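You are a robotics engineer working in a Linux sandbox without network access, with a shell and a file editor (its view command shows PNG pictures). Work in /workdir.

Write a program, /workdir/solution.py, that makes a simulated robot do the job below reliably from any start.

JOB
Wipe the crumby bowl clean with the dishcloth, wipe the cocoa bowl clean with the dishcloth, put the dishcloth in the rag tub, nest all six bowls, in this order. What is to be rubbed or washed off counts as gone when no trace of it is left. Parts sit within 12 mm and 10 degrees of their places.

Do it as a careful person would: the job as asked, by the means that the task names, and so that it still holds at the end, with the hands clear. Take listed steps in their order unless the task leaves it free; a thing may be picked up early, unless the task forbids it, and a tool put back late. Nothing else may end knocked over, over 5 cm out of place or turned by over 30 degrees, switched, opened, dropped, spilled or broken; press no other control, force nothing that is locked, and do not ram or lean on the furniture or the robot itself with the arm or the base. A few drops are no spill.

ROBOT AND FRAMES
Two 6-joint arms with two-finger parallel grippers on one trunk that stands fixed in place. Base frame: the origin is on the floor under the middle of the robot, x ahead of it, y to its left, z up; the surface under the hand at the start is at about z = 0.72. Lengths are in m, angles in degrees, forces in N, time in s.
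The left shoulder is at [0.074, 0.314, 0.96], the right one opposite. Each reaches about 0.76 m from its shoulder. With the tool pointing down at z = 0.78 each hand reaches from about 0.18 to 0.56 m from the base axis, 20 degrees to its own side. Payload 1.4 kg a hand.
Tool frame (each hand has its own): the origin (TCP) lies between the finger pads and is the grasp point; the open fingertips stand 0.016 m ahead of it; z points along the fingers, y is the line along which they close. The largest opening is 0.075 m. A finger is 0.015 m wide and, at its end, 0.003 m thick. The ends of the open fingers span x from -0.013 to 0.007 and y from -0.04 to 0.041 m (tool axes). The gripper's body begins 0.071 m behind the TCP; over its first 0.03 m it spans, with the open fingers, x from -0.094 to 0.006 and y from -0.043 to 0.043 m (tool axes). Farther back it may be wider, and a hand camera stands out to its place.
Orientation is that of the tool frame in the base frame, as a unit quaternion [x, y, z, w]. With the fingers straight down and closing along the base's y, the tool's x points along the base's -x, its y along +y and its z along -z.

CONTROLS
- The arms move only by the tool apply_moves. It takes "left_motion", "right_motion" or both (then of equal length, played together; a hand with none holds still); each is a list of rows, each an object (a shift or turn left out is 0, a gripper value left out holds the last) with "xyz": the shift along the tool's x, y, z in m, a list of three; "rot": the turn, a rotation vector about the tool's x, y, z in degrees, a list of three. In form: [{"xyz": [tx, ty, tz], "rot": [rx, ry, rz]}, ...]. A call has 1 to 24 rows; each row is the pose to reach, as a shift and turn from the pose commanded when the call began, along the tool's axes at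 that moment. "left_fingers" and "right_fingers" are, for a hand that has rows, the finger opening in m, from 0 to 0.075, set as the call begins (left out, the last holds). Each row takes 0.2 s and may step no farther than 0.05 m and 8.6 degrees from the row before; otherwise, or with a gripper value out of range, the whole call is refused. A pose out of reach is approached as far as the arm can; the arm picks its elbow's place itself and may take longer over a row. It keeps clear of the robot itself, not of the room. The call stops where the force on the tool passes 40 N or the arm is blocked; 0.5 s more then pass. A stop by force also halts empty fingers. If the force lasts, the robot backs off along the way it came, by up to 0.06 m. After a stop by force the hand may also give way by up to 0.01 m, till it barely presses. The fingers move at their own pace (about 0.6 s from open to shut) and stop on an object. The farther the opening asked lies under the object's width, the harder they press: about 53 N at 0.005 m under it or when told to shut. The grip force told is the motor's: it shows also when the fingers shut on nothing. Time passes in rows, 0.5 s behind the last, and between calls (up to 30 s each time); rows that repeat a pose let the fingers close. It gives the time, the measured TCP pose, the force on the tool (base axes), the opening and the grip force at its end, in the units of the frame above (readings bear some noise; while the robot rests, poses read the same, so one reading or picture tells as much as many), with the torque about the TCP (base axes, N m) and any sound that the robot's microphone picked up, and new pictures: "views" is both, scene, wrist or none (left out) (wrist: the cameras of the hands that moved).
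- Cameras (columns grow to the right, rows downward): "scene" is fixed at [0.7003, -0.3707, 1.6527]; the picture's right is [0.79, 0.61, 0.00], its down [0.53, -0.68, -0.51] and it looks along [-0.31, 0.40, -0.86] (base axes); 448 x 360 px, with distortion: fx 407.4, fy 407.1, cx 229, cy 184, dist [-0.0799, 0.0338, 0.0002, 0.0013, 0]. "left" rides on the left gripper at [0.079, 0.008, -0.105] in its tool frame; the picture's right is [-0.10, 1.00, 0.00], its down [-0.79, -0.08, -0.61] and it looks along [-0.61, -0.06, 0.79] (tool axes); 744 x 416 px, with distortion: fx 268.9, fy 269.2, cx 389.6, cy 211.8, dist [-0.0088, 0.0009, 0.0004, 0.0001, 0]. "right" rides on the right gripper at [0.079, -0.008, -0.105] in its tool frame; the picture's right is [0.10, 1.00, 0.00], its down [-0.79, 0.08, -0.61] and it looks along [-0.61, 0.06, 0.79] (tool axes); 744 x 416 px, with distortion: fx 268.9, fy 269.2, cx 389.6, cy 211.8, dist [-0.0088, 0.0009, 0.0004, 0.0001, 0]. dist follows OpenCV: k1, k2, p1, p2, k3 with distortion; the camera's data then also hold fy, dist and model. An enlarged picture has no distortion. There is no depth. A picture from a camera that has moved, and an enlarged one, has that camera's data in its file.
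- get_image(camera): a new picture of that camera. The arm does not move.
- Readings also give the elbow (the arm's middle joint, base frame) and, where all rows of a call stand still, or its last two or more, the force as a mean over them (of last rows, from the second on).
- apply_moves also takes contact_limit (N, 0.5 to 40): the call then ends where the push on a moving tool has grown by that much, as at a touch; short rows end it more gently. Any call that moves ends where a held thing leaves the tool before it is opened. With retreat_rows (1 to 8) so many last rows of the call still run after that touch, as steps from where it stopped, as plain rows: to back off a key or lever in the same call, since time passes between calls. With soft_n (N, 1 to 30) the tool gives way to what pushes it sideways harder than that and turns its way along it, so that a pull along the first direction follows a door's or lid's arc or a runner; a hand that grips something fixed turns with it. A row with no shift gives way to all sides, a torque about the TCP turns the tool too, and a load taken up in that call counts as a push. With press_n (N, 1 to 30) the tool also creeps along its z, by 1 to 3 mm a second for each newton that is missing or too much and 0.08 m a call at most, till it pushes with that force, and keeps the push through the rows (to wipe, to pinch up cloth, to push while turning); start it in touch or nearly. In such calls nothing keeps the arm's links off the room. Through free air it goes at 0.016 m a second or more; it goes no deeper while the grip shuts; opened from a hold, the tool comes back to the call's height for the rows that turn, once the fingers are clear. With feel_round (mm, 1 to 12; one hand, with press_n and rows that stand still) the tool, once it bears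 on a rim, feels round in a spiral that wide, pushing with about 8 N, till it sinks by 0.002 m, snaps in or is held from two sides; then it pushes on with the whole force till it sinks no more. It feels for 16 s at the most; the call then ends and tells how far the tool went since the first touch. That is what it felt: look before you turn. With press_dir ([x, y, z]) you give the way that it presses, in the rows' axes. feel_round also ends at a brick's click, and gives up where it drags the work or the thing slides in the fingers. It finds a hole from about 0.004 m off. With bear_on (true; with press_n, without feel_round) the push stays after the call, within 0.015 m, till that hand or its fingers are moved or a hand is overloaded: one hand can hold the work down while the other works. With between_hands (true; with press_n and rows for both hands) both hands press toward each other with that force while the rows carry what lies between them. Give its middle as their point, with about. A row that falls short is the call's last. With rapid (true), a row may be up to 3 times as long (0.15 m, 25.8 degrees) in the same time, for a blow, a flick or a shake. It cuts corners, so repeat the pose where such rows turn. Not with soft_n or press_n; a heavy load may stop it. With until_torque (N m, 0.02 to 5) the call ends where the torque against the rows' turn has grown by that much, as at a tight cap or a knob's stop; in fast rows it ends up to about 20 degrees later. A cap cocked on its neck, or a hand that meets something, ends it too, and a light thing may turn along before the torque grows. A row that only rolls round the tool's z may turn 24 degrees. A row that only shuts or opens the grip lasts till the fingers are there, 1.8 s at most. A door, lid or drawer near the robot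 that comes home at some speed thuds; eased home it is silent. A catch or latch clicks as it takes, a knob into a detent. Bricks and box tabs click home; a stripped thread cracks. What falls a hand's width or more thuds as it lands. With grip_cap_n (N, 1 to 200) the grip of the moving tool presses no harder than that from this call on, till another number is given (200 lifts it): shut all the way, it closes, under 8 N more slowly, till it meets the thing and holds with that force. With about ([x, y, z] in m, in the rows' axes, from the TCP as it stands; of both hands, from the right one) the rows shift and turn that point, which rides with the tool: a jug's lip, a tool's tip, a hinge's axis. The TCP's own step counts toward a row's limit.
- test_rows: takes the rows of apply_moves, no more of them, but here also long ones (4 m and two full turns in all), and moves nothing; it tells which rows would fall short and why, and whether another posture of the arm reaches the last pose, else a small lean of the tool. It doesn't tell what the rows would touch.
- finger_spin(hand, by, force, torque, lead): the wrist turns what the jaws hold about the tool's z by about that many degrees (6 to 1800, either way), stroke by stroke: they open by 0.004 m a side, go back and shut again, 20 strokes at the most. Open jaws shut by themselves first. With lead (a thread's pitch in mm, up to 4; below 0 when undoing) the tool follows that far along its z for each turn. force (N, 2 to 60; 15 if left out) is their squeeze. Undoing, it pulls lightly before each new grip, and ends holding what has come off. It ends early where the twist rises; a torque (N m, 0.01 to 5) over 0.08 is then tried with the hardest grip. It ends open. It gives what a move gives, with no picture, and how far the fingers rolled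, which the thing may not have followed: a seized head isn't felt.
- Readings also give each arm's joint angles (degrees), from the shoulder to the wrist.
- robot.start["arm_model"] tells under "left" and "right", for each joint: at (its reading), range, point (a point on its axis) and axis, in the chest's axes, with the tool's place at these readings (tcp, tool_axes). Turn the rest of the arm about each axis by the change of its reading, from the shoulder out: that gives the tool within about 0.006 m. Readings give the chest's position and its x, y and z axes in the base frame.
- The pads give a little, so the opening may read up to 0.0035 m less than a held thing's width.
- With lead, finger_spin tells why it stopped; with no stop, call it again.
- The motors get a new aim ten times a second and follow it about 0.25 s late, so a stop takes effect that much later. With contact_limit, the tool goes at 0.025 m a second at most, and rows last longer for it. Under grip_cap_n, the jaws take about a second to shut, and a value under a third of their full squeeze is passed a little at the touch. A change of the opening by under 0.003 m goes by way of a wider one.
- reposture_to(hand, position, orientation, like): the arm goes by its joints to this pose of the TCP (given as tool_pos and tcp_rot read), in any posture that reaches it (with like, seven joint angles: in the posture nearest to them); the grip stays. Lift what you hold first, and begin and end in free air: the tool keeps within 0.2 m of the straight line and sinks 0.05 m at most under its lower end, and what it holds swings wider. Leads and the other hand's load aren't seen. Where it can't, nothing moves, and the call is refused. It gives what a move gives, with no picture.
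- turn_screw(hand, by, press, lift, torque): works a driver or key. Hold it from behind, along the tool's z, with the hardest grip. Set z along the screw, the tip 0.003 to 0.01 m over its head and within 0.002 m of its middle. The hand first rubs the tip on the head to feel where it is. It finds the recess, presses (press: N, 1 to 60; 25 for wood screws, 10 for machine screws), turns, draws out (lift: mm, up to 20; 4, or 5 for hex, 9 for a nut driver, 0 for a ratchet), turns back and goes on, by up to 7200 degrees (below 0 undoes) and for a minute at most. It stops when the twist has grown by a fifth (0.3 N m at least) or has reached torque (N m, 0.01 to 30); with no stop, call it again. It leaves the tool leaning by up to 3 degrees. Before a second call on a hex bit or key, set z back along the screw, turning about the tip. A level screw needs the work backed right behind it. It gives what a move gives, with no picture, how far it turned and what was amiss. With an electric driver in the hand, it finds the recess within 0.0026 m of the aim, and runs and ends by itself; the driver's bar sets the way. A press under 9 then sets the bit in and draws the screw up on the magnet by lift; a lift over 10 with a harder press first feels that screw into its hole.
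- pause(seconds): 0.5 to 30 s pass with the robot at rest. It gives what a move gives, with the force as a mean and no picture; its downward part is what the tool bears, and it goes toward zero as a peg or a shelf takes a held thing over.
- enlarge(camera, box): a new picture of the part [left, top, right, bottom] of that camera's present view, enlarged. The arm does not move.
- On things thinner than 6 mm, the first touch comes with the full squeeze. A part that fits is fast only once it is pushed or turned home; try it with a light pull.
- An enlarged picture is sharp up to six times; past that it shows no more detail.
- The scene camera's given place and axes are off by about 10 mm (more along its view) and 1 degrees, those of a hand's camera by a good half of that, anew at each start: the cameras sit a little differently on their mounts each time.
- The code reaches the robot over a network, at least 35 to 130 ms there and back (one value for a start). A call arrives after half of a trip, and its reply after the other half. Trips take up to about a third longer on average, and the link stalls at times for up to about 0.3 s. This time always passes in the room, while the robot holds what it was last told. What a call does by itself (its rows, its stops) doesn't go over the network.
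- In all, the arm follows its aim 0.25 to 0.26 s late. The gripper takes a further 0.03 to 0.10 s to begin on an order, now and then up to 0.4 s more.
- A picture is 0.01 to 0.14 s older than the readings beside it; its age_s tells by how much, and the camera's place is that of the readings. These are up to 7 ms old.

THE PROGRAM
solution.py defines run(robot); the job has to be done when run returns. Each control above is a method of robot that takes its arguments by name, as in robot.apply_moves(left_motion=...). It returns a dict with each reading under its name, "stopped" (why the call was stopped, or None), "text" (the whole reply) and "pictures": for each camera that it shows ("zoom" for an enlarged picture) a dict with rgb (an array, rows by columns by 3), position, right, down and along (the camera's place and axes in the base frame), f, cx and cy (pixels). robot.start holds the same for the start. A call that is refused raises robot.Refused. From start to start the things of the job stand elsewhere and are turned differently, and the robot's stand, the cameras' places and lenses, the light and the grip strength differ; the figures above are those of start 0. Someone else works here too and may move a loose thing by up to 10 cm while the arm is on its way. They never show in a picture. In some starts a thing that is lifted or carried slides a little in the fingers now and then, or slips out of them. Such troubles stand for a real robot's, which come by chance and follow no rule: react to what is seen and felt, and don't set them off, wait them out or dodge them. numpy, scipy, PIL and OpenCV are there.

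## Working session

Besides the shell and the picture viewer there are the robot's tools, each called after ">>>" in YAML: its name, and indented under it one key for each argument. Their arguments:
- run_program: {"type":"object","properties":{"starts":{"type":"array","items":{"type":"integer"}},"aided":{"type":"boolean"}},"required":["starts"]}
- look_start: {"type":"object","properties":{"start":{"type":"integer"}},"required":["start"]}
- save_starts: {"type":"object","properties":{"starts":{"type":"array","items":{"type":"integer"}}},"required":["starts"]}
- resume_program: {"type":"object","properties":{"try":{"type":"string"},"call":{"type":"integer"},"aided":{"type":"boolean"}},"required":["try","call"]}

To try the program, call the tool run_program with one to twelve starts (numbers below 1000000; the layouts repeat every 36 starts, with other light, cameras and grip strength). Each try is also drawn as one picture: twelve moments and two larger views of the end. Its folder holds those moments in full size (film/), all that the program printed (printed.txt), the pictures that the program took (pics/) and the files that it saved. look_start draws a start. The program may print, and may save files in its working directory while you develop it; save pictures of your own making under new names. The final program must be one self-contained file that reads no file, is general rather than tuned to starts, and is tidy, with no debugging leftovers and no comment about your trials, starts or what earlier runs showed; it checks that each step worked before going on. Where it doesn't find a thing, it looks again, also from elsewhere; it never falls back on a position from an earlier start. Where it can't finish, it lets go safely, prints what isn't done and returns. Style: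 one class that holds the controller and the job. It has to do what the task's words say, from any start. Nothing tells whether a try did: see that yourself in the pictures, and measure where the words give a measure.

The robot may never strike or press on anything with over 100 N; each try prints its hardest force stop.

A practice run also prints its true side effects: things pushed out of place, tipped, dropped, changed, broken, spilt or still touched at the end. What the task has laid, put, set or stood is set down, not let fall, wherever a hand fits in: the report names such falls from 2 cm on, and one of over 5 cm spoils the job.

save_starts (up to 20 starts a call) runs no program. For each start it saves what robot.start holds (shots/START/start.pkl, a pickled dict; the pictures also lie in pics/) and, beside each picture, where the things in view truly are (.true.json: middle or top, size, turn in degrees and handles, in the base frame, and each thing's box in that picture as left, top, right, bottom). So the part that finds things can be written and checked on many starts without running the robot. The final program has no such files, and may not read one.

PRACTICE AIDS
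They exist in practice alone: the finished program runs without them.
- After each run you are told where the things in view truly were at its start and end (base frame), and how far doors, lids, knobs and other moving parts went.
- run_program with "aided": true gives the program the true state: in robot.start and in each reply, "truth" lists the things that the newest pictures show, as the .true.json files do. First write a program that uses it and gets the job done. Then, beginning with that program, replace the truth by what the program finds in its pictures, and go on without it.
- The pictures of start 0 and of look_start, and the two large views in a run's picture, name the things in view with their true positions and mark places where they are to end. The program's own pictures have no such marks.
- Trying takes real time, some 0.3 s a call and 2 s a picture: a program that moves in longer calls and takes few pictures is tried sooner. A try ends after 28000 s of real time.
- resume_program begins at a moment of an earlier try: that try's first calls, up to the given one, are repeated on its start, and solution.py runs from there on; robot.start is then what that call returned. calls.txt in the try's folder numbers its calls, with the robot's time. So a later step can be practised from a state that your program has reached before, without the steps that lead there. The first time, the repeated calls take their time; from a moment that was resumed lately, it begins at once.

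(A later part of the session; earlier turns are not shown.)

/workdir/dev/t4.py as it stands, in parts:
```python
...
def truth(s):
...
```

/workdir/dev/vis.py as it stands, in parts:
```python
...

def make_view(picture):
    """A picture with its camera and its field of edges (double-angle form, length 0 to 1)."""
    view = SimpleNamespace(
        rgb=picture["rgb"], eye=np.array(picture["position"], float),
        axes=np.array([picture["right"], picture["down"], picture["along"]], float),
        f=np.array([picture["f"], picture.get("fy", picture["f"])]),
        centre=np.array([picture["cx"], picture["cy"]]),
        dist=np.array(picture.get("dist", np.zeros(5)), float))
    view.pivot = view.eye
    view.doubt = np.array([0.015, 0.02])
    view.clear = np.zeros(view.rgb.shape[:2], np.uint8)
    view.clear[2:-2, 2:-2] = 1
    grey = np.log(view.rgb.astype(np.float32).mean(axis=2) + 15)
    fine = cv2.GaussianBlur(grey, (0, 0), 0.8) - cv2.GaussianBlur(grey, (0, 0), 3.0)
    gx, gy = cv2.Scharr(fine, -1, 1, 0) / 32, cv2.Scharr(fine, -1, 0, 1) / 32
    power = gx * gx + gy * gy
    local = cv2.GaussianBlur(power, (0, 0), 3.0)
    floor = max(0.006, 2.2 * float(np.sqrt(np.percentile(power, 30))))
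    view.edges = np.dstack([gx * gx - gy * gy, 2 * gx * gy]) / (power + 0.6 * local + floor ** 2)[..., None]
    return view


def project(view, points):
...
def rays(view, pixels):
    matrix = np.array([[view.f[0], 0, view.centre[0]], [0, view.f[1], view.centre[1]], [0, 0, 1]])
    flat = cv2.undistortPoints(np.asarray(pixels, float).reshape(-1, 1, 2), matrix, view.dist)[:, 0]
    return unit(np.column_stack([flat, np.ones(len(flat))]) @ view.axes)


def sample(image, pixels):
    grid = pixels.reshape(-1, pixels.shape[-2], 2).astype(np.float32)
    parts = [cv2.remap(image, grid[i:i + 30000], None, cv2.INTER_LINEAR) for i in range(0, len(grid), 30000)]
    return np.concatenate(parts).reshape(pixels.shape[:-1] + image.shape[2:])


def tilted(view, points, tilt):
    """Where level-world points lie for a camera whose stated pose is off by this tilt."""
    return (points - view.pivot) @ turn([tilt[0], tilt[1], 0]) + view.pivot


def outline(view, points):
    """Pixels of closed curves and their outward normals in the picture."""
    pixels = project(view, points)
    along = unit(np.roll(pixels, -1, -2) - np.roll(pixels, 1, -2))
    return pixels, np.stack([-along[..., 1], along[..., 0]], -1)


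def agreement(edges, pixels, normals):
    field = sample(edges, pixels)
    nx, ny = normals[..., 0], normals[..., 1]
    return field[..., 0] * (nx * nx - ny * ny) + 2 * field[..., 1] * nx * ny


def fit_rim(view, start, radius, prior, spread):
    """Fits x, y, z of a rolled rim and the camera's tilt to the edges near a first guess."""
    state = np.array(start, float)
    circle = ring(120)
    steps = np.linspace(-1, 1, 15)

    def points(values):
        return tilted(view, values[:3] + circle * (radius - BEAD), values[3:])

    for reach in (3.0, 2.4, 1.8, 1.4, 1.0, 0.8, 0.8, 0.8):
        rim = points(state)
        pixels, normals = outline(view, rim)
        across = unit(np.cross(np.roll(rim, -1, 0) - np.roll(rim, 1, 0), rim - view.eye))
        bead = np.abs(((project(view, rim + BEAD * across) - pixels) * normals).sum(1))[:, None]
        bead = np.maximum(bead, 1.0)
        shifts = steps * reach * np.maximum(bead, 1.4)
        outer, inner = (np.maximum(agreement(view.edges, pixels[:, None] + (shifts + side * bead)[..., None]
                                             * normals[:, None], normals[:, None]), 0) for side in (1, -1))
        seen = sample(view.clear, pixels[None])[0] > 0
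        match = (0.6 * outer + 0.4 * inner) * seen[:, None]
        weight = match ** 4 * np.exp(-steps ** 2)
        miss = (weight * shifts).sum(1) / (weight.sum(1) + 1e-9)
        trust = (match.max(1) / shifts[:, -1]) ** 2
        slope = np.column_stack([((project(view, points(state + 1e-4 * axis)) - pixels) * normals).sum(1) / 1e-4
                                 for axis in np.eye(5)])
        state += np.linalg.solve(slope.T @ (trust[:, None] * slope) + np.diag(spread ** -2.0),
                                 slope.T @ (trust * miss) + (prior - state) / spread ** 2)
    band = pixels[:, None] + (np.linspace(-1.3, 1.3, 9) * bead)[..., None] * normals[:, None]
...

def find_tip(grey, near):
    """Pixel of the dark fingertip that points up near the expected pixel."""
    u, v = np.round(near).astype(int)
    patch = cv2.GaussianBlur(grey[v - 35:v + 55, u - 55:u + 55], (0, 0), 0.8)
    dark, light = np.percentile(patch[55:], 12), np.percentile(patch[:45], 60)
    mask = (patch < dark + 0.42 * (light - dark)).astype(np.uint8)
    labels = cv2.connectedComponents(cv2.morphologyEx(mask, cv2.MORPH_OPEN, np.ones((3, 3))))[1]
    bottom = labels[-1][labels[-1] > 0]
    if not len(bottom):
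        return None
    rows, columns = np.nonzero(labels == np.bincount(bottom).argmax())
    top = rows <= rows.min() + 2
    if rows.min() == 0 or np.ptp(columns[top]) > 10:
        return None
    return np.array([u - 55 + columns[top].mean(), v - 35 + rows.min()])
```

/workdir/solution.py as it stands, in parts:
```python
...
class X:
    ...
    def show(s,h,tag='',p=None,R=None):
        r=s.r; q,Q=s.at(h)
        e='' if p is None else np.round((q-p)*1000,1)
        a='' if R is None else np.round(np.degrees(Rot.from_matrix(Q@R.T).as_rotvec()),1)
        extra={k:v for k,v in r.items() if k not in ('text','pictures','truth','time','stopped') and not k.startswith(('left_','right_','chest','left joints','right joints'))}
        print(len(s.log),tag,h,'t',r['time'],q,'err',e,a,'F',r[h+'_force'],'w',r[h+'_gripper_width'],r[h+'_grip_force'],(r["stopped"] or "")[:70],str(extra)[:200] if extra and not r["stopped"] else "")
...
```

View /workdir/dev/a.png

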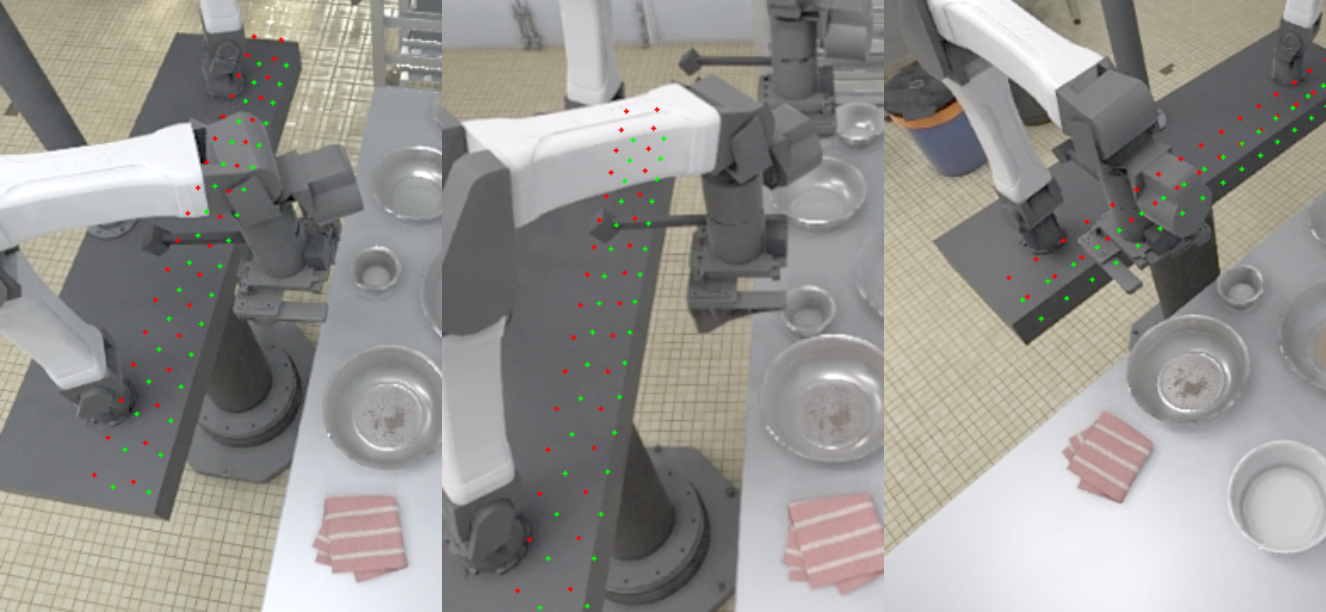

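```bash
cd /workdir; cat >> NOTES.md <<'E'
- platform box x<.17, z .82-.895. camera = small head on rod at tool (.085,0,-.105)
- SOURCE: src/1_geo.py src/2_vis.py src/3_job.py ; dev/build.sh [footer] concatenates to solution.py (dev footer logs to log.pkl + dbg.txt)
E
mkdir -p src; cat > src/1_geo.py <<'E'
"""Wipes two soiled bowls with the dishcloth, puts the cloth in the rag tub and nests six bowls.

Things are found with the hand cameras: a vessel by its rolled rim, the cloth by its colour.
A pose is a pair (position, rotation matrix) in the base frame.
"""
from types import SimpleNamespace

import cv2
import numpy as np
from scipy.spatial import ConvexHull
from scipy.spatial.transform import Rotation

UP = np.array([0.0, 0.0, 1.0])
TABLE = 0.72

CRUMBY, COCOA, TUB, CLOTH = "crumby bowl", "cocoa bowl", "rag tub", "dishcloth"
LARGE, MEDIUM, SMALL, TINY = (f"{size} prep bowl" for size in ("large", "medium", "small", "tiny"))
BOWLS = (CRUMBY, COCOA, LARGE, MEDIUM, SMALL, TINY)
VESSELS = BOWLS + (TUB,)
RADIUS = dict(zip(VESSELS + (CLOTH,), (0.1105, 0.0955, 0.0815, 0.0675, 0.0545, 0.0415, 0.074, 0.07)))
HEIGHT = dict(zip(VESSELS + (CLOTH,), (0.059, 0.054, 0.050, 0.046, 0.041, 0.036, 0.075, 0.015)))
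FLARE = dict(zip(BOWLS, np.radians((32, 30, 28, 25, 21, 17))))  # the wall's lean under the rim
BITE = dict(zip(BOWLS, (0.019, 0.018, 0.017, 0.016, 0.015, 0.015)))  # fingertips below the rim
FLOOR_SHARE = 0.52  # a bowl's flat floor against its rim
SHEET = 0.002  # thickness of a bowl's floor
BEAD = 0.002  # radius of the roll at a rim

SHOULDER = {"left": np.array([0.06, 0.3, 0.96]), "right": np.array([0.06, -0.3, 0.96])}
OTHER = {"left": "right", "right": "left"}
SHOULDER_OFFSET, UPPER_ARM, FOREARM, ELBOW_BEND = 0.02, 0.264, 0.2522, 0.2405
WRIST_LINK, HAND_LENGTH, HAND_OFFSET, FINGERTIP = 0.074, 0.1663, 0.044, 0.016
JOINT_LOW = np.radians([-100, -70, 14, -88, -88, -118])
JOINT_HIGH = np.radians([100, 118, 165, 88, 88, 118])
JOINT_LAG = np.radians([0.2, 0.85, 0.55, 0.55, 0.6, 0.45])  # friction holds a joint this far back
PLATFORM_FRONT, PLATFORM_BOTTOM, PLATFORM_TOP = 0.17, 0.82, 0.895


# ---------------------------------------------------------------- geometry

def turn(vector):
    return cv2.Rodrigues(np.asarray(vector, float))[0]


def turn_vector(matrix):
    return Rotation.from_matrix(matrix).as_rotvec()


def unit(vector):
    return vector / (np.linalg.norm(vector, axis=-1, keepdims=True) + 1e-12)


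def level(vector):
    return np.array([vector[0], vector[1], 0.0])


def apart(a, b):
    return float(np.hypot(a[0] - b[0], a[1] - b[1]))


def heading(angle):
    return np.array([np.cos(angle), np.sin(angle), 0.0])


def ring(count):
    angle = np.linspace(0, 2 * np.pi, count, endpoint=False)
    return np.column_stack([np.cos(angle), np.sin(angle), np.zeros(count)])


def righting(normal):
    """The smallest turn that points this direction straight up, as a rotation vector."""
    return unit(np.cross(normal, UP)) * np.arccos(np.clip(normal[2], -1, 1))


def rim_height(name):
    return TABLE + HEIGHT[name] - BEAD


def pointing_down(yaw=0.0, lean=0.0, outward=(1.0, 0.0, 0.0)):
    """Fingers down, turned by yaw, then swung by lean so that they point more outward."""
    return turn(np.cross(outward, UP) * lean) @ turn(UP * yaw) @ np.diag([-1.0, 1.0, -1.0])


def rim_grip(name, centre, azimuth, side, lean):
    """Pose with one finger inside and one outside the wall of a level bowl with this rim centre."""
    out = heading(azimuth)
    along = -(np.cos(lean) * UP + np.sin(lean) * out)
    closing = side * (np.cos(lean) * out - np.sin(lean) * UP)
    top = centre + out * (RADIUS[name] - 1.5 * BEAD) + UP * BEAD
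    return top + along * (BITE[name] - FINGERTIP), np.column_stack([np.cross(closing, along), closing, along])


def shifted(pose, shift):
    return pose[0] + shift, pose[1]


def backed(pose, distance):
    return shifted(pose, -distance * pose[1][:, 2])


def line(start, end, step=0.04, turn_step=0.12):
    """Evenly spaced poses after start, up to end."""
    spin = turn_vector(start[1].T @ end[1])
    count = int(max(np.linalg.norm(end[0] - start[0]) / step, np.linalg.norm(spin) / turn_step)) + 1
    return [(start[0] + (end[0] - start[0]) * t, start[1] @ turn(spin * t)) for t in np.arange(1, count + 1) / count]


def posture(hand, pose):
    """Joint angles for a pose, the arm's length to spare, and the two wrist points."""
    position, rotation = pose
    along = rotation[:, 2]
    wrist = position - HAND_LENGTH * along - HAND_OFFSET * rotation[:, 0]
    reach = wrist - SHOULDER[hand]
    azimuth = np.arctan2(reach[1], reach[0])
    out, side = heading(azimuth), heading(azimuth + np.pi / 2)
    pitch = np.arctan2(-along[2], along @ out)
    link = WRIST_LINK * (np.cos(pitch) * out - np.sin(pitch) * UP)
    ahead, above = (reach - link) @ out - SHOULDER_OFFSET, (reach - link)[2]
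    spare = UPPER_ARM + FOREARM - np.hypot(ahead, above)
    span = UPPER_ARM + FOREARM - min(max(spare, 1e-6), 0.48)
    shoulder = (np.pi / 2 - np.arctan2(above, ahead)
                - np.arccos((UPPER_ARM ** 2 + span ** 2 - FOREARM ** 2) / (2 * UPPER_ARM * span)))
    elbow = ELBOW_BEND + np.arccos((span ** 2 - UPPER_ARM ** 2 - FOREARM ** 2) / (2 * UPPER_ARM * FOREARM))
    unrolled = -np.sin(pitch) * out - np.cos(pitch) * UP
    angles = np.array([azimuth, shoulder, elbow, pitch - shoulder - elbow + np.pi / 2,
                       np.arcsin(np.clip(along @ side, -1, 1)),
                       np.arctan2(-unrolled @ rotation[:, 1], unrolled @ rotation[:, 0])])
    return SimpleNamespace(angles=angles, spare=spare, wrist=wrist, knuckle=wrist - link,
                           motor=wrist - 0.05 * unrolled)


def pose_of(hand, angles):
    azimuth, shoulder, elbow, bend, swing, roll = angles
    out, side = heading(azimuth), heading(azimuth + np.pi / 2)
    forearm, pitch = shoulder + elbow - ELBOW_BEND, shoulder + elbow + bend - np.pi / 2
    link = np.cos(pitch) * out - np.sin(pitch) * UP
    wrist = (SHOULDER[hand] + SHOULDER_OFFSET * out + WRIST_LINK * link
             + UPPER_ARM * (np.sin(shoulder) * out + np.cos(shoulder) * UP)
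             + FOREARM * (np.sin(forearm) * out + np.cos(forearm) * UP))
    along = np.cos(swing) * link + np.sin(swing) * side
    across = turn(along * roll) @ (-np.sin(pitch) * out - np.cos(pitch) * UP)
    return (wrist + HAND_LENGTH * along + HAND_OFFSET * across,
            np.column_stack([across, np.cross(along, across), along]))


def freedom(hand, pose):
    """Degrees left to the nearest joint stop; the arm's full stretch counts 1 degree to 2 mm."""
    arm = posture(hand, pose)
    stops = np.minimum(arm.angles - JOINT_LOW, JOINT_HIGH - arm.angles)
    stops[2] = JOINT_HIGH[2] - arm.angles[2]
    return min(np.degrees(stops.min()), arm.spare * 500)


def sweep(hand, start, end):
    """Like line, but the hand turns the way its joints allow, and keeps within their reach."""
    first, last = posture(hand, start).angles, posture(hand, end).angles
    fine = [(start[0] + (end[0] - start[0]) * t, pose_of(hand, first + (last - first) * t)[1])
            for t in np.linspace(0, 1, 9)]
    spin = sum(np.linalg.norm(turn_vector(a[1].T @ b[1])) for a, b in zip(fine, fine[1:]))
    count = int(max(np.linalg.norm(end[0] - start[0]) / 0.04, spin / 0.125)) + 1
    return [(start[0] + (end[0] - start[0]) * t, pose_of(hand, first + (last - first) * t)[1])
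            for t in np.arange(1, count + 1) / count]


def hand_balls(hand, pose, opening):
    """Balls (centres and radii) that stand in for the fingers, the camera and the wrist."""
    local = [[x, side * (opening / 2 + 0.003 + 0.027 * share), FINGERTIP - 0.078 * share, 0.0]
             for share in (0.2, 0.4, 0.6, 0.8, 1.0) for side in (-1, 1)
             for x in (0.007 - 0.011 * share, -0.013 - 0.05 * share)]
    local += [[x, y, -0.072, 0.0] for x in (0.006, -0.044, -0.094) for y in (-0.045, 0.0, 0.045)]
    local = np.array(local + [[0.085, 0.0, -0.107, 0.018], [0.04, 0.0, -0.115, 0.012]])
    arm = posture(hand, pose)
    return (np.vstack([pose[0] + local[:, :3] @ pose[1].T, arm.wrist, arm.knuckle, arm.motor]),
            np.r_[local[:, 3], 0.05, 0.05, 0.04])


E
python - <<'E'
s=open('/workdir/dev/vis.py').read()
a=s.index('def make_view'); b=s.index('def tilted')
head=s[a:b].replace('''    view.pivot = view.eye
    view.doubt = np.array([0.015, 0.02])
''','''    view.pivot = view.eye
''')
tip=s[s.index('def find_tip'):]
body='''def on_plane(view, pixels, height):
    direction = rays(view, pixels)
    return view.eye + direction * ((height - view.eye[2]) / np.minimum(direction[:, 2], -0.05))[:, None]


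def hide(view, points, margin=0):
    """Takes the outline of these points out of the part of the picture that is searched."""
    hull = cv2.convexHull(project(view, points).astype(np.int32))
    cv2.fillConvexPoly(view.clear, hull, 0)
    if margin:
        cv2.polylines(view.clear, [hull], True, 0, 2 * margin)


def hide_gripper(view, pose, opening):
    half = opening / 2
    finger = np.array([[0.008, half - 0.002, 0.017], [0.008, half + 0.006, 0.017], [-0.015, half - 0.002, 0.016],
                       [-0.004, half + 0.030, -0.045], [-0.004, half + 0.034, -0.066],
                       [-0.06, half - 0.002, -0.06], [-0.06, half + 0.032, -0.066]])
    body = np.array([[x, y, -0.06] for x in (-0.006, -0.2) for y in (-0.06, 0.06)])
    for part in (finger, finger * [1, -1, 1], body):
        hide(view, pose[0] + part @ pose[1].T)


'''+tip+'''

def outline(view, points):
    """Pixels of closed curves and their outward normals in the picture."""
    pixels = project(view, points)
    along = unit(np.roll(pixels, -1, -2) - np.roll(pixels, 1, -2))
    return pixels, np.stack([-along[..., 1], along[..., 0]], -1)


def agreement(edges, pixels, normals):
    field = sample(edges, pixels)
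    nx, ny = normals[..., 0], normals[..., 1]
    return field[..., 0] * (nx * nx - ny * ny) + 2 * field[..., 1] * nx * ny


def tilted(points, tilt, pivot):
    """Points of a level world in the frame of the readings, which is tilted about pivot."""
    return (points - pivot) @ turn([tilt[0], tilt[1], 0.0]) + pivot


def fit_rim(view, radius, start, prior, spread, pivot):
    """Fits the centre and tilt of a rolled rim to the edges near a first guess.

    The tilt is about pivot (the hand's own error), or without one about the rim's centre.
    """
    state = np.array(start, float)
    circle = ring(120) * (radius - BEAD)
    steps = np.linspace(-1, 1, 15)

    def points(values):
        return tilted(values[:3] + circle, values[3:], values[:3] if pivot is None else pivot)

    for reach in (3.0, 2.4, 1.8, 1.4, 1.0, 0.8, 0.8, 0.8):
        rim = points(state)
        pixels, normals = outline(view, rim)
        pixels, normals = pixels[:, None], normals[:, None]
        across = unit(np.cross(np.roll(rim, -1, 0) - np.roll(rim, 1, 0), rim - view.eye))
        bead = np.abs(((project(view, rim + BEAD * across)[:, None] - pixels) * normals).sum(2)).clip(1.0, 20.0)
        shifts = steps * reach * np.maximum(bead, 1.4)
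        outer, inner = (agreement(view.edges, pixels + (shifts + side * bead)[..., None] * normals, normals).clip(0)
                        for side in (1, -1))
        seen = sample(view.clear, pixels) > 0
        match = (0.6 * outer + 0.4 * inner) * seen
        weight = match ** 4 * np.exp(-steps ** 2)
        miss = (weight * shifts).sum(1) / (weight.sum(1) + 1e-9)
        trust = (match.max(1) / shifts[:, -1]) ** 2
        slope = np.hstack([((project(view, points(state + 1e-4 * axis))[:, None] - pixels) * normals).sum(2) / 1e-4
                           for axis in np.eye(5)])
        state += np.linalg.solve(slope.T @ (trust[:, None] * slope) + np.diag(spread ** -2.0),
                                 slope.T @ (trust * miss) + (prior - state) / spread ** 2)
    band = pixels + (np.linspace(-1.3, 1.3, 9) * bead)[..., None] * normals
    strength = np.linalg.norm(sample(view.edges, band), axis=-1)
    aligned = (agreement(view.edges, band, normals) / (strength + 1e-6)).clip(0) ** 8
    support = np.clip((strength * (1.3 * aligned - 0.3)).mean(1) / 0.25, -1, 1) @ seen[:, 0]
    surprise = float((((state - prior) / spread)[2:] ** 2).sum())
    rim = points(state)
    return SimpleNamespace(centre=state[:3], tilt=state[3:], rim=rim, normal=turn([*state[3:], 0.0])[2],
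                           seen=seen.mean(), score=support / max(seen.sum(), 60) - 0.025 * surprise)


def find_rims(view, radius, near, span, doubt=(0.007, 0.05), tilt=(0.0, 0.0), loose=False, count=6):
    """Fits, best first, of a rim of this radius within span of a guessed centre.

    doubt is that of the height and of the tilt; a loose rim may be tilted by itself.
    """
    distance = np.linalg.norm(near - view.eye)
    step = float(np.clip(distance * 0.016, 0.0025, 0.0055))
    xs, ys = (np.arange(-int(half / step), int(half / step) + 1) * step for half in np.broadcast_to(span, 2))
    flat = near + np.stack(np.meshgrid(xs, ys, [0.0], indexing="ij"), -1)[:, :, 0]
    scale_doubt = (doubt[0] + doubt[1] * apart(near, view.pivot)) / max(view.eye[2] - near[2], 0.05)
    layers = int(np.clip(round(1.5 * scale_doubt * radius / step), 0, 3))
    depths = np.arange(-layers, layers + 1)[:, None] * step / radius
    centres = flat[:, :, None] + depths * (flat - view.eye)[:, :, None]
    edges = cv2.GaussianBlur(view.edges * view.clear[..., None], (0, 0), max(0.8, 0.55 * step * view.f[0] / distance))
    circle = ring(36) * (radius - BEAD)
    scores = np.zeros(centres.shape[:3], np.float32)
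    for index, row in enumerate(centres[..., None, :]):
        pixels, normals = outline(view, tilted(row + circle, tilt, row if loose else view.pivot))
        seen = sample(view.clear, pixels) > 0
        scores[index] = (agreement(edges, pixels, normals) * seen).sum(-1) / np.maximum(seen.sum(-1), 20)
    best = scores.max(2)
    peaks = sorted(map(tuple, np.argwhere(best >= cv2.dilate(best, np.ones((3, 3))))), key=lambda at: -best[at])
    spread = np.array([0.2, 0.2, doubt[0], doubt[1], doubt[1]])
    fits = [fit_rim(view, radius, np.r_[centres[at][scores[at].argmax()], tilt], np.r_[flat[at], tilt], spread,
                    None if loose else view.pivot) for at in peaks[:count]]
    return sorted(fits, key=lambda fit: -fit.score)


def whiteness(view, fit):
    """How light the duller parts inside a rim are, against the table round it."""
    grey = view.rgb.astype(np.float32).mean(axis=2)
    middle = fit.rim.mean(0)
    levels = []
    for shares, percentile in (((0.6, 0.75, 0.88), 20), ((1.25, 1.4), 50)):
        pixels = np.array([project(view, middle + (fit.rim - middle) * share) for share in shares])
        seen = sample(view.clear, pixels) > 0
        levels.append(np.percentile(sample(grey, pixels)[seen], percentile) if seen.any() else np.nan)
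    return levels[0] / levels[1]


def find_vessels(view, names):
    """The vessels that a wide view shows, as fits by name; a floor inside a rim is not taken for one."""
    fits = []
    for name in names:
        for fit in find_rims(view, RADIUS[name], level(view.eye) + [0.17, 0.0, rim_height(name)], (0.21, 0.33)):
            fit.name = name
            if fit.score > 0.4 and fit.seen > 0.45:
                light = whiteness(view, fit)
                fit.score -= np.clip(0.95 - light if name == TUB else light - 0.95, 0, 0.3) * 2 * (name != TINY)
                fit.outline = project(view, fit.rim).astype(np.float32)
                fits += [fit] * bool(fit.score > 0.42)
    kept = []
    for fit in sorted(fits, key=lambda fit: -fit.score):
        if all(np.linalg.norm(fit.outline - other.outline, axis=1).mean() > 0.2 * np.ptp(fit.outline, axis=0).mean()
               for other in kept):
            kept.append(fit)
    found = {}
    for fit in kept:
        middle = tuple(map(float, fit.outline.mean(0)))
        if not any(cv2.pointPolygonTest(other.outline, middle, False) > 0
                   and cv2.contourArea(other.outline) > cv2.contourArea(fit.outline) for other in kept):
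            found.setdefault(fit.name, fit)
    return found


def cloth_mask(view):
    """Pixels as red as the cloth, clean or soiled; crumbs, card and floor are yellower."""
    colour = np.log(cv2.GaussianBlur(view.rgb, (0, 0), 1.0).astype(np.float32) + 6)
    red, yellow = colour[..., 0] - colour[..., 1], colour[..., 1] - colour[..., 2]
    red, yellow = red - np.median(red), yellow - np.median(yellow)
    mask = ((red - 0.7 * np.maximum(yellow, 0) > 0.2) & (colour[..., 0] > 3.5)).astype(np.uint8)
    mask = cv2.morphologyEx(mask, cv2.MORPH_OPEN, np.ones((3, 3)))
    return cv2.morphologyEx(mask, cv2.MORPH_CLOSE, cv2.getStructuringElement(cv2.MORPH_ELLIPSE, (13, 13)))


def find_cloth(view, height=TABLE + 0.008):
    """The largest cloth-coloured patch, laid out on the plane at this height, or None."""
    patches = []
    for contour in cv2.findContours(cloth_mask(view), cv2.RETR_EXTERNAL, cv2.CHAIN_APPROX_NONE)[0]:
        if cv2.contourArea(contour) < 200:
            continue
        pixels = contour[:, 0].astype(float)
        edge = on_plane(view, pixels, height)
        flat = (edge[:, :2] * 1000).astype(np.float32)
        moments = cv2.moments(flat)
        centre = np.array([moments["m10"], moments["m01"], 0.0]) / max(moments["m00"], 1.0) / 1000
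        if 1500 < moments["m00"] < 45000 and apart(centre, view.eye) < 1.4 * (view.eye[2] - height):
            whole = sample(cv2.erode(view.clear, np.ones((5, 5))), pixels[None]).mean()
            patches.append(SimpleNamespace(centre=centre, edge=edge, area=moments["m00"] * 1e-6, whole=whole,
                                           yaw=np.radians(cv2.minAreaRect(flat)[2])))
    return max(patches, key=lambda patch: patch.area, default=None)


def find_traces(view, name, fit):
    """Specks on a bowl's floor as offsets from its middle, and the share of the floor in sight."""
    scale, reach = 0.0004, RADIUS[name] * FLOOR_SHARE
    axis = np.arange(-reach - 0.008, reach + 0.008, scale)
    offsets = np.stack(np.meshgrid(axis, axis, [0.0]), -1)[:, :, 0]
    floor = fit.centre - UP * (HEIGHT[name] - BEAD - SHEET)
    pixels = project(view, tilted(floor + offsets, fit.tilt, view.pivot))
    inside = np.linalg.norm(offsets, axis=-1) < reach
    usable = inside & (cv2.erode(sample(view.clear, pixels), np.ones((9, 9))) > 0)
    colour = np.log(cv2.GaussianBlur(sample(view.rgb.astype(np.float32), pixels), (0, 0), 1.3) + 10)
    strokes = [np.ones((1, 19)), np.ones((19, 1)), np.eye(15), np.eye(15)[::-1]]
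    marked = np.zeros_like(usable)
    for channel, least in ((colour.mean(axis=2), 0.035), (colour[..., 2] - colour[..., 0], 0.035)):
        depth = np.min([cv2.morphologyEx(channel, cv2.MORPH_BLACKHAT, stroke.astype(np.uint8))
                        for stroke in strokes], axis=0)
        marked |= depth > max(least, 3 * np.percentile(depth[inside], 80))
    marked = cv2.morphologyEx((marked & usable).astype(np.uint8), cv2.MORPH_OPEN, np.ones((2, 2))) > 0
    return offsets[marked], usable.sum() / inside.sum()


'''
open('/workdir/src/2_vis.py','w').write('# ---------------------------------------------------------------- pictures\n\n'+head+body)
E
cat > src/3_job.py <<'E'
# ---------------------------------------------------------------- controller and job

class BowlJob:
    """Drives the two arms, keeps a map of the things on the table and does the steps in order."""

    STEPS = ("wipe the crumby bowl", "wipe the cocoa bowl", "put the dishcloth in the rag tub", "nest the bowls")
    LOOKOUTS = ((0.25, 0.27, 0.98, -8), (0.44, 0.25, 0.98, 8), (0.26, 0.08, 0.97, 0), (0.56, 0.22, 0.97, 24),
                (0.42, 0.06, 0.96, 14), (0.30, 0.30, 0.93, -12))  # x, y to the hand's side, z, lean

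    def __init__(self, robot):
        self.robot = robot
        self.reading = robot.start
        self.lead = {hand: np.zeros(6) for hand in SHOULDER}  # joint commands less joint readings
        self.mount = {}  # each hand camera's place in its tool frame
        self.holding = dict.fromkeys(SHOULDER)
        self.in_hand = None  # rim centre and axis of the held bowl in the tool frame
        self.place = {}
        self.table_corners = []
        self.side_limits = [-0.40, 0.40]
        self.nest = [CRUMBY]
        self.wiper = None
        self.steps_done = 0

    def run(self):
        try:
            self.survey(VESSELS + (CLOTH,))
            self.wiper = min(SHOULDER, key=lambda hand: sum(apart(SHOULDER[hand], self.known(name))
                                                            for name in (CLOTH, TUB, CRUMBY, COCOA)))
            for name in (CRUMBY, COCOA):
                self.bring_within_reach(name)
            for name in (CRUMBY, COCOA):
                self.wipe(name)
                self.steps_done += 1
            self.stow_cloth()
            self.steps_done += 1
            self.nest_bowls()
            self.steps_done += 1
        except (RuntimeError, self.robot.Refused) as trouble:
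            print(f"Stopped: {trouble}.")
        self.clear_hands()
        left = self.STEPS[self.steps_done:]
        print("Not done: " + "; ".join(left) + "." if left else "All steps are done and checked.")

    def clear_hands(self):
        """Sets down whatever is still held and parks both arms."""
        for hand in sorted(SHOULDER, key=lambda hand: self.holding[hand] is None):
            try:
                if self.holds(hand):
                    self.put_aside(hand)
                self.park(hand)
            except (RuntimeError, self.robot.Refused) as trouble:
                print(f"The {hand} hand is not parked: {trouble}.")

    # ------------------------------------------------------------ moving

    def pose(self, hand):
        return (np.array(self.reading[f"{hand}_tool_pos"]),
                Rotation.from_quat(self.reading[f"{hand}_tcp_rot"]).as_matrix())

    def opening(self, hand):
        return self.reading[f"{hand}_gripper_width"]

    def holds(self, hand):
        if self.opening(hand) < 0.0012:
            self.holding[hand] = None
        return self.holding[hand] is not None

    def send(self, hand, origin, poses, **options):
        """One call with these poses as rows from origin; true if it ran to its end."""
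        rows = [{"xyz": (origin[1].T @ (position - origin[0])).tolist(),
                 "rot": np.degrees(turn_vector(origin[1].T @ rotation)).tolist()} for position, rotation in poses]
        self.reading = self.robot.apply_moves(**{f"{hand}_motion": rows}, **options)
        return not self.reading["stopped"] and not any("out of reach" in key for key in self.reading)

    def move(self, hand, path, fingers=None, touching=False):
        """Follows a path, leading each joint by its friction; true if it got to the end.

        If the path may end in a touch, what the command then lies beyond the hand is kept in mind.
        """
        angles = posture(hand, self.pose(hand)).angles
        command = pose_of(hand, angles + self.lead[hand])
        rows, senses = [command], []
        for pose in path:
            previous, angles = angles, posture(hand, pose).angles
            sense = np.clip((angles - previous) / 0.002, -1, 1)
            added = line(rows[-1], pose_of(hand, angles + JOINT_LAG * sense), 0.049, 0.147)
            rows += added
            senses += [sense] * len(added)
        rows, senses = rows[1:], senses
        options = {} if fingers is None else {f"{hand}_fingers": fingers}
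        size = int(np.ceil(len(rows) / np.ceil(len(rows) / 20)))
        for first in range(0, len(rows), size):
            part, sense = rows[first:first + size], senses[first:first + size][-1]
            before = posture(hand, self.pose(hand)).angles
            arrived = self.send(hand, command, part, **options)
            angles = posture(hand, self.pose(hand)).angles
            command = part[-1]
            lead = posture(hand, command).angles - angles
            if not touching:
                sliding = (np.abs(sense) == 1) & (np.abs(angles - before) > 0.006)
                lead = np.where(sliding, JOINT_LAG * sense, np.clip(lead, -JOINT_LAG, JOINT_LAG))
            self.lead[hand] = lead if arrived else np.zeros(6)
            if not arrived:
                return False
        return True

    def go(self, hand, pose, step=0.04, **options):
        return self.move(hand, line(self.pose(hand), pose, step), **options)

    def grip(self, hand, opening):
        pose = self.pose(hand)
        self.send(hand, pose, [pose] * 2, **{f"{hand}_fingers": opening})

    def press(self, hand, force, path, **options):
        """Follows a level path while pushing straight down."""
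        origin = self.pose(hand)
        arrived = self.send(hand, origin, path, press_n=force, press_dir=(-origin[1][2]).tolist(), **options)
        pose = self.pose(hand)
        self.lead[hand] = posture(hand, shifted(pose, -0.011 * UP)).angles - posture(hand, pose).angles
        return arrived

    def clearance(self, hand, pose, opening, ignore=(), inside=None):
        """Least gap between the hand and what is known round it; inside names a vessel it may enter."""
        points, radii = hand_balls(hand, pose, opening)
        x, y, z = points.T
        gaps = [z - TABLE + 0.01, y - self.side_limits[0], self.side_limits[1] - y,
                np.maximum(x - PLATFORM_FRONT, np.maximum(z - PLATFORM_TOP, PLATFORM_BOTTOM - z))]
        for name, place in self.place.items():
            if name in ignore or name == CLOTH or name in self.holding.values():
                continue
            out, above = np.hypot(x - place[0], y - place[1]) - RADIUS[name], z - TABLE - HEIGHT[name]
            if name == inside:
                flare = FLARE.get(name, 0.15)
                gaps.append(np.where(above > 0, np.hypot(out, above),
                                     np.abs(out * np.cos(flare) - above * np.sin(flare))) - BEAD)
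            else:
                gaps.append(np.maximum(out, above))
        others, sizes = hand_balls(OTHER[hand], self.parked(OTHER[hand]), 0.03)
        gaps.append((np.linalg.norm(points[:, None] - others[-12:], axis=2) - sizes[-12:]).min(1) - 0.03)
        return float((np.min(gaps, axis=0) - radii).min())

    def strain(self, hand, poses, opening, **around):
        """How awkward the worst of these poses is: about 1 is tight, 10 and more cannot be done."""
        free = min(freedom(hand, pose) for pose in poses)
        if free < 1.5:
            return 11.5 - free
        gap = min(self.clearance(hand, pose, opening, **around) for pose in poses)
        if gap < 0.002:
            return 10.0 + (0.002 - gap) * 200
        return 2 * max(0.0, 1 - free / 18) ** 2 + 2 * max(0.0, 1 - gap / 0.03) ** 2

    def travel(self, hand, goal, fingers=None):
        """Takes the hand, empty or with the cloth, to a pose by a way that is clear."""
        if not np.allclose(self.pose(OTHER[hand])[0], self.parked(OTHER[hand])[0], atol=0.03):
            self.park(OTHER[hand])
        for _ in range(3):
            if self.move(hand, self.route(hand, goal, fingers), fingers):
                return
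            if "leaves" not in str(self.reading["stopped"]):
                self.go(hand, backed(self.pose(hand), 0.02))
        raise RuntimeError(f"the {hand} hand cannot get where it has to go")

    def route(self, hand, goal, fingers):
        start = self.pose(hand)
        opening = max(self.opening(hand), fingers or 0.0)
        lowest = 0.87 if self.holding[hand] == CLOTH else 0.845
        middle = SHOULDER[hand] + [0.29, -0.2 * SHOULDER[hand][1], -0.02], pointing_down(0, 0.1)
        routes = []
        for rank, (height, via) in enumerate([(lowest, []), (0.89, []), (0.93, []), (lowest, [middle]),
                                              (0.92, [middle])]):
            ends = [shifted(pose, UP * max(0.0, height - pose[0][2])) for pose in (start, goal)]
            stations = [start] + [ends[0]] * int(height - start[0][2] > 0.008) + via
            stations += [ends[1]] * int(height - goal[0][2] > 0.008) + [goal]
            path = [pose for a, b in zip(stations, stations[1:]) for pose in sweep(hand, a, b)]
            cost = self.strain(hand, path[1:-1] or path, opening) + 0.15 * rank
            routes.append((cost, rank, path))
            if cost < 2.2:
                break
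        return min(routes)[2]

    @staticmethod
    def parked(hand):
        return SHOULDER[hand] + [0.16, 0.0, 0.02], pointing_down()

    def park(self, hand):
        goal = self.parked(hand)
        for _ in range(3):
            if np.allclose(self.pose(hand)[0], goal[0], atol=0.02) or self.move(hand, self.route(hand, goal, None)):
                return
        raise RuntimeError(f"the {hand} hand cannot get out of the way")

    # ------------------------------------------------------------ looking

    def snapshot(self, hand):
        return self.robot.get_image(camera=hand)["pictures"][hand], self.pose(hand), self.opening(hand)

    def calibrate(self, hand, shots):
        """Finds the camera's true place on the hand from where the open fingertips show."""
        picture, pose, opening = shots[-1]
        view = make_view(picture)
        tips = np.array([[0.005, side * (opening / 2 + 0.0015), FINGERTIP] for side in (-1, 1)])
        greys = np.array([shot[0]["rgb"].mean(axis=2) for shot in shots], np.float32)
        stated, mounts = pose[1].T @ (view.eye - pose[0]), []
        for grey in (greys.mean(axis=0), greys.max(axis=0), *greys):
            pixels = [find_tip(grey, near) for near in project(view, pose[0] + tips @ pose[1].T)]
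            if all(pixel is not None for pixel in pixels):
                planes = [np.eye(3) - np.outer(ray, ray) for ray in rays(view, pixels) @ pose[1]]
                mount = np.linalg.solve(sum(planes), sum(plane @ tip for plane, tip in zip(planes, tips)))
                if np.linalg.norm(planes[0] @ (tips[0] - mount)) < 0.0015 and np.abs(mount - stated).max() < 0.025:
                    mounts.append(mount)
        self.mount[hand] = np.median(mounts, axis=0) if mounts else stated

    def view_of(self, hand, shot):
        picture, pose, opening = shot
        view = make_view(picture)
        view.eye, view.pivot = pose[0] + pose[1] @ self.mount[hand], pose[0]
        hide_gripper(view, pose, opening)
        if self.holding[hand] == CLOTH:
            view.clear[cv2.dilate(cloth_mask(view), np.ones((7, 7))) > 0] = 0
        return view

    def look(self, hand):
        return self.view_of(hand, self.snapshot(hand))

    def survey(self, wanted):
        """Looks over the table from one lookout after another till the wanted things are well seen."""
        sightings = []
        for first in range(0, len(self.LOOKOUTS), 2):
            for hand in sorted(SHOULDER, key=lambda hand: abs(self.pose(hand)[0][1])):
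                if self.holding[hand] in BOWLS or self.holding[OTHER[hand]] in BOWLS:
                    continue
                shots, side = [], np.sign(SHOULDER[hand][1])
                for x, y, z, lean in self.LOOKOUTS[first:first + 2]:
                    self.travel(hand, (np.array([x, side * y, z]), pointing_down(0, np.radians(lean))))
                    shots.append(self.snapshot(hand))
                if hand not in self.mount:
                    self.calibrate(hand, [(self.robot.start["pictures"][hand],)] + shots)
                for shot in shots:
                    sightings += self.things_in(self.view_of(hand, shot), hand)
            found = {}
            for worth, name, place in sorted(sightings, key=lambda sighting: -sighting[0]):
                if name not in found and all(apart(place, there) > 0.6 * (RADIUS[name] + RADIUS[other])
                                             for other, (_, there) in found.items() if CLOTH not in (name, other)):
                    found[name] = worth, place
            if all(name in found and found[name][0] > 0.5 for name in wanted):
                break
        for name, (_, place) in found.items():
            self.note(name, place)
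        if not self.table_corners:
            self.table_corners = [place[:2] + 0.35 * RADIUS[name] * way[:2]
                                  for name, place in self.place.items() for way in ring(8)]
        return all(name in found for name in wanted)

    def things_in(self, view, hand):
        """Sightings as (worth, name, place); what is seen from straight above is worth most."""
        names = [name for name in VESSELS if name not in self.nest[1:]]
        things = [(fit.score * min(1.0, 0.3 + fit.seen), name, fit.centre)
                  for name, fit in find_vessels(view, names).items()]
        cloth = None if CLOTH in self.holding.values() else find_cloth(view)
        if cloth:
            things.append((min(1.0, cloth.area / 0.006) * (0.3 + 0.6 * cloth.whole), CLOTH, cloth.centre))
        return [(worth - 0.2 * apart(place, view.eye) / (view.eye[2] - TABLE), name, place)
                for worth, name, place in things]

    def note(self, name, place):
        self.place[name] = level(place)
        self.side_limits = [min(self.side_limits[0], place[1] - RADIUS[name] - 0.06),
                            max(self.side_limits[1], min(place[1] + RADIUS[name] + 0.04, self.side_limits[1] + 0.3))]

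    def known(self, name):
        if name not in self.place:
            self.search(name)
        return self.place[name]

    def search(self, name):
        if not self.survey([name]):
            raise RuntimeError(f"the {name} is not to be found")

    def sight(self, view, name, spans=(0.03, 0.13)):
        """The named vessel, standing level at or near its known place, or None."""
        for span in spans:
            for fit in find_rims(view, RADIUS[name], self.place[name] + UP * rim_height(name), span):
                on_another = any(apart(fit.centre, self.place[other]) < 0.75 * max(RADIUS[other], RADIUS[name])
                                 for other in VESSELS if other != name and other in self.place
                                 and other not in self.nest[1:])
                if fit.score > 0.42 and fit.seen > 0.4 and not on_another:
                    self.note(name, fit.centre)
                    return fit
        return None

    def sight_nest(self, view, names, spans=(0.03, 0.13)):
        """Fits of nested rims by name, the outermost first, or None; unseen ones are left out."""
        for span in spans:
            readings = []
            for outer in find_rims(view, RADIUS[CRUMBY], self.place[CRUMBY] + UP * rim_height(CRUMBY), span):
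                if outer.score < 0.33 or outer.seen < 0.25:
                    continue
                fits, last = {CRUMBY: outer}, outer.centre
                for depth, name in enumerate(names[1:], 1):
                    near = level(last) + UP * (outer.centre[2] + HEIGHT[name] - HEIGHT[CRUMBY] + depth * SHEET)
                    fit = find_rims(view, RADIUS[name], near, 0.011, (0.0015, 0.006), outer.tilt, count=2)[0]
                    if fit.score > 0.35 and fit.seen > 0.25:
                        fits[name], last = fit, fit.centre
                readings.append((sum(fit.score for fit in fits.values()), fits))
            if readings:
                fits = max(readings, key=lambda reading: reading[0])[1]
                for name in self.nest:
                    self.note(name, fits[CRUMBY].centre)
                return fits
        return None

    def outlook(self, hand, point, distance=0.24):
        """The handiest pose from which the hand's camera sees a point from above, clear of the fingers."""
        now, poses = self.pose(hand), []
        outward = unit(level(point - SHOULDER[hand]))
        for yaw in np.radians(np.arange(-120, 121, 20)):
            for lean in np.radians((-15, 0, 12, 24, 36)):
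                rotation = pointing_down(np.arctan2(outward[1], outward[0]) + yaw, lean, outward)
                sight_line = rotation @ unit(np.array([-0.27, 0.0, 0.96]))
                pose = point - distance * sight_line - rotation @ self.mount[hand], rotation
                cost = (self.strain(hand, [pose], self.opening(hand)) + 6 * (1 + sight_line[2])
                        + 0.4 * np.linalg.norm(turn_vector(now[1].T @ rotation)) + 100 * max(0, 0.84 - pose[0][2]))
                poses.append((cost, len(poses), pose))
        return min(poses)[2]

    # ------------------------------------------------------------ the cloth

    def hover_and_sight(self, hand, name, plan):
        """Goes to the pose that plan gives for the vessel's place till the vessel is seen there."""
        for attempt in range(6):
            expected, pose = self.known(name), plan()
            if pose is None:
                return None
            self.travel(hand, pose)
            fit = self.sight(self.look(hand), name)
            if fit is None and attempt % 2 == 0:
                self.travel(hand, self.outlook(hand, expected + UP * rim_height(name), 0.3))
                self.sight(self.look(hand), name) or self.search(name)
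            elif fit is None:
                self.search(name)
            elif apart(fit.centre, expected) < 0.03:
                return fit
        raise RuntimeError(f"the {name} cannot be seen from above")

    def pinch_rotation(self, hand, place, yaw, within):
        """The best way to stand on the cloth, with the fingers closing along one of its sides."""
        outward, options = unit(level(place - SHOULDER[hand])), []
        for quarter in range(4):
            for skew in np.radians((0, -15, 15, -30, 30)):
                for lean in np.radians((0, 8, 16, 24, 34)):
                    rotation = pointing_down(yaw + skew + quarter * np.pi / 2, lean, outward)
                    poses = [(place + UP * (TABLE + lift), rotation) for lift in (0.02, 0.09, 0.14)]
                    cost = (self.strain(hand, poses, 0.06 if within is None else 0.04, inside=within)
                            + 2 * abs(skew) + lean * (3 + 6 * abs(rotation[:, 1] @ outward))
                            + 0.2 * abs(posture(hand, poses[0]).angles[5]))
                    options.append((cost, len(options), rotation))
        cost, _, rotation = min(options)
        if cost > 15:
            raise RuntimeError("the dishcloth is out of reach")
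        return rotation

    def pick_cloth(self, hand):
        """Pinches the cloth up by its middle."""
        self.holding[hand] = None
        for _ in range(6):
            self.travel(hand, self.outlook(hand, self.known(CLOTH) + UP * TABLE, 0.27), 0.06)
            cloth = find_cloth(self.look(hand))
            if cloth is None:
                self.search(CLOTH)
                continue
            moved = apart(cloth.centre, self.place[CLOTH])
            self.note(CLOTH, cloth.centre)
            if moved > 0.04 and cloth.whole < 0.97:
                continue
            within = next((name for name in VESSELS if name in self.place
                           and apart(cloth.centre, self.place[name]) < RADIUS[name] - 0.01), None)
            rotation = self.pinch_rotation(hand, cloth.centre, cloth.yaw, within)
            self.travel(hand, (cloth.centre + UP * (TABLE + 0.10), rotation), 0.06 if within is None else 0.04)
            cloth = find_cloth(self.look(hand))
            if cloth is None or apart(cloth.centre, self.place[CLOTH]) > 0.03:
                self.note(CLOTH, self.place[CLOTH] if cloth is None else cloth.centre)
                continue
            spot = (cloth.centre + self.place[CLOTH]) / 2
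            self.go(hand, (spot + UP * (TABLE + 0.032), rotation), 0.02)
            self.press(hand, 6, [self.pose(hand)] * 12)
            self.press(hand, 4, [self.pose(hand)] * 2, **{f"{hand}_fingers": 0.0})
            self.holding[hand] = CLOTH
            self.go(hand, (spot + UP * (TABLE + 0.15), rotation))
            if self.holds(hand):
                return
        raise RuntimeError("the dishcloth cannot be picked up")

    def keep_cloth(self, hand):
        """True if the cloth was still in the hand; else it is taken up again from where it fell."""
        if self.holds(hand):
            return True
        self.pick_cloth(hand)
        return False

    def cloth_moved(self, hand):
        if self.holding[hand] == CLOTH:
            self.place[CLOTH] = level(self.pose(hand)[0])

    def wipe_pose(self, hand, name, stance, offset, lift):
        """Fingertips at offset from the bowl's middle; a leaning hand swings more than it shifts."""
        yaw, lean = stance
        outward = unit(level(self.place[name] - SHOULDER[hand]))
        rotation = pointing_down(yaw, lean + min(9.0 * lean, 3.0) * (offset @ outward), outward)
        return self.place[name] + offset + UP * (TABLE + 0.005 + lift) - FINGERTIP * rotation[:, 2], rotation

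    def wipe_stance(self, hand, name):
        """Yaw and lean with which the hand gets all over the bowl's floor, or None."""
        outward = unit(level(self.place[name] - SHOULDER[hand]))
        offsets = [turn(UP * angle) @ outward * self.stroke_radius(name) for angle in np.arange(4) * np.pi / 2]
        now, options = self.pose(hand)[1], []
        for yaw in np.arctan2(outward[1], outward[0]) + np.radians(np.arange(-105, 106, 15)):
            for lean in np.radians((0, 7, 14, 20)):
                poses = [self.wipe_pose(hand, name, (yaw, lean), offset, 0.0) for offset in offsets]
                poses.append(self.wipe_pose(hand, name, (yaw, lean), np.zeros(3), 0.11))
                cost = self.strain(hand, poses, 0.005, inside=name)
                if cost < 10:
                    cost += 4 * lean + 0.3 * np.linalg.norm(turn_vector(now.T @ poses[-1][1]))
                    options.append((cost, (yaw, lean)))
        return min(options)[1] if options else None

    @staticmethod
    def stroke_radius(name):
        return RADIUS[name] * FLOOR_SHARE - 0.021

    def wipe(self, name):
        """Rubs the bowl's floor in circles till a close look shows no trace."""
        hand, stances, traces, rounds = self.wiper, [], np.zeros((0, 3)), 0

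        def hover():
            stances.append(self.wipe_stance(hand, name))
            return stances[-1] and self.wipe_pose(hand, name, stances[-1], np.zeros(3), 0.11)

        for _ in range(9):
            self.keep_cloth(hand)
            if self.hover_and_sight(hand, name, hover) is None:
                self.put_aside(hand)
                self.bring_within_reach(name)
                continue
            if not self.holds(hand) or not self.rub(hand, name, stances[-1], traces):
                continue
            traces = self.traces_in(hand, name)
            rounds += 1
            if not len(traces):
                return
            if rounds == 4:
                break
        print(f"The {name} may still show traces.")

    def rub(self, hand, name, stance, traces):
        """One round of wiping from the hover; false if it was not done."""
        middle = np.zeros(3)
        self.go(hand, self.wipe_pose(hand, name, stance, middle, 0.062))
        expected = self.place[name]
        fit = self.sight(self.look(hand), name)
        if fit is None or apart(fit.centre, expected) > 0.02 or not self.holds(hand):
            self.go(hand, self.wipe_pose(hand, name, stance, middle, 0.11))
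            return False
        self.go(hand, self.wipe_pose(hand, name, stance, middle, 0.008), 0.02)
        radius = self.stroke_radius(name)
        bias = np.clip(traces.mean(axis=0) * 0.25, -0.008, 0.008) if len(traces) else middle
        done = self.press(hand, 5, [self.pose(hand)] * 4)
        for sense in (1, -1)[:WIPE_CALLS]:
            if done and self.holds(hand):
                lift = self.pose(hand)[0][2] - self.wipe_pose(hand, name, stance, middle, 0.0)[0][2]
                path = [self.wipe_pose(hand, name, stance, min(1.0, row / 4, (24 - row) / 5)
                                       * (bias + radius * heading(sense * row * 0.7)), lift) for row in range(1, 25)]
                done = self.press(hand, 5, path)
        self.cloth_moved(hand)
        self.go(hand, self.wipe_pose(hand, name, stance, middle, 0.11))
        return done

    def traces_in(self, hand, name):
        """Where a close look finds specks on the bowl's floor, from beside the cloth."""
        for attempt in range(4):
            if attempt < 2:
                position, rotation = self.pose(hand)
                poses = [(self.place[name] + UP * (TABLE + 0.15) + side * 0.085 * unit(level(rotation[:, 1]))
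                          - 0.02 * level(rotation[:, 0]), rotation) for side in ((-1, 1), (1, -1))[attempt]]
                costs = [self.strain(hand, [pose], 0.005) + 100 * (attempt and apart(pose[0], position) < 0.05)
                         for pose in poses]
                if min(costs) >= 10:
                    continue
                watcher, pose = hand, poses[int(np.argmin(costs))]
            else:
                watcher = OTHER[hand] if attempt == 2 else hand
                pose = self.outlook(watcher, self.place[name] + UP * TABLE, 0.28)
                if self.strain(watcher, [pose], 0.075) >= 10:
                    continue
            self.travel(watcher, pose)
            view = self.look(watcher)
            fit = self.sight(view, name)
            if fit is None:
                continue
            floor = fit.centre - UP * HEIGHT[name] + ring(16) * (RADIUS[name] * FLOOR_SHARE + 0.008)
            pixels = project(view, tilted(floor, fit.tilt, view.pivot))
            size = view.rgb.shape[1::-1]
            box = np.r_[pixels.min(0).clip(0, size), pixels.max(0).clip(0, size)].astype(int)
            if min(box[2:] - box[:2]) < 30:
                continue
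            picture = self.robot.enlarge(camera=watcher, box=box.tolist())["pictures"]["zoom"]
            close = self.view_of(watcher, (picture, self.pose(watcher), self.opening(watcher)))
            traces, share = find_traces(close, name, fit)
            if len(traces) or share > 0.95:
                return traces
        return np.zeros((1, 3))

    def tub_poses(self, hand):
        """Poses over and in the tub, the latter as deep as the hand fits."""
        place, now = self.place[TUB], self.pose(hand)[1]
        outward, options = unit(level(place - SHOULDER[hand])), []
        for yaw in np.arctan2(outward[1], outward[0]) + np.radians(np.arange(-105, 106, 15)):
            for lean in np.radians((0, 10, 18, 26, 32, 38, 44)):
                rotation = pointing_down(yaw, lean, outward)
                for lift in (0.02, 0.032, 0.044, 0.056):
                    low = place + UP * (TABLE + lift) - FINGERTIP * rotation[:, 2], rotation
                    high = shifted(low, UP * (0.135 - lift) - outward * 0.015 * lean)
                    cost = self.strain(hand, [low, high], 0.028, inside=TUB)
                    cost += 2 * lean + 50 * lift + 0.3 * np.linalg.norm(turn_vector(now.T @ rotation))
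                    options.append((cost, len(options), high, low))
        cost, _, high, low = min(options)
        if cost > 16:
            raise RuntimeError("the rag tub is out of reach")
        return high, low

    def stow_cloth(self):
        """Lowers the cloth onto the tub's floor and checks that all of it is inside."""
        hand = self.wiper
        for _ in range(4):
            if not self.holds(hand):
                if self.cloth_in_tub(hand):
                    return
                self.pick_cloth(hand)
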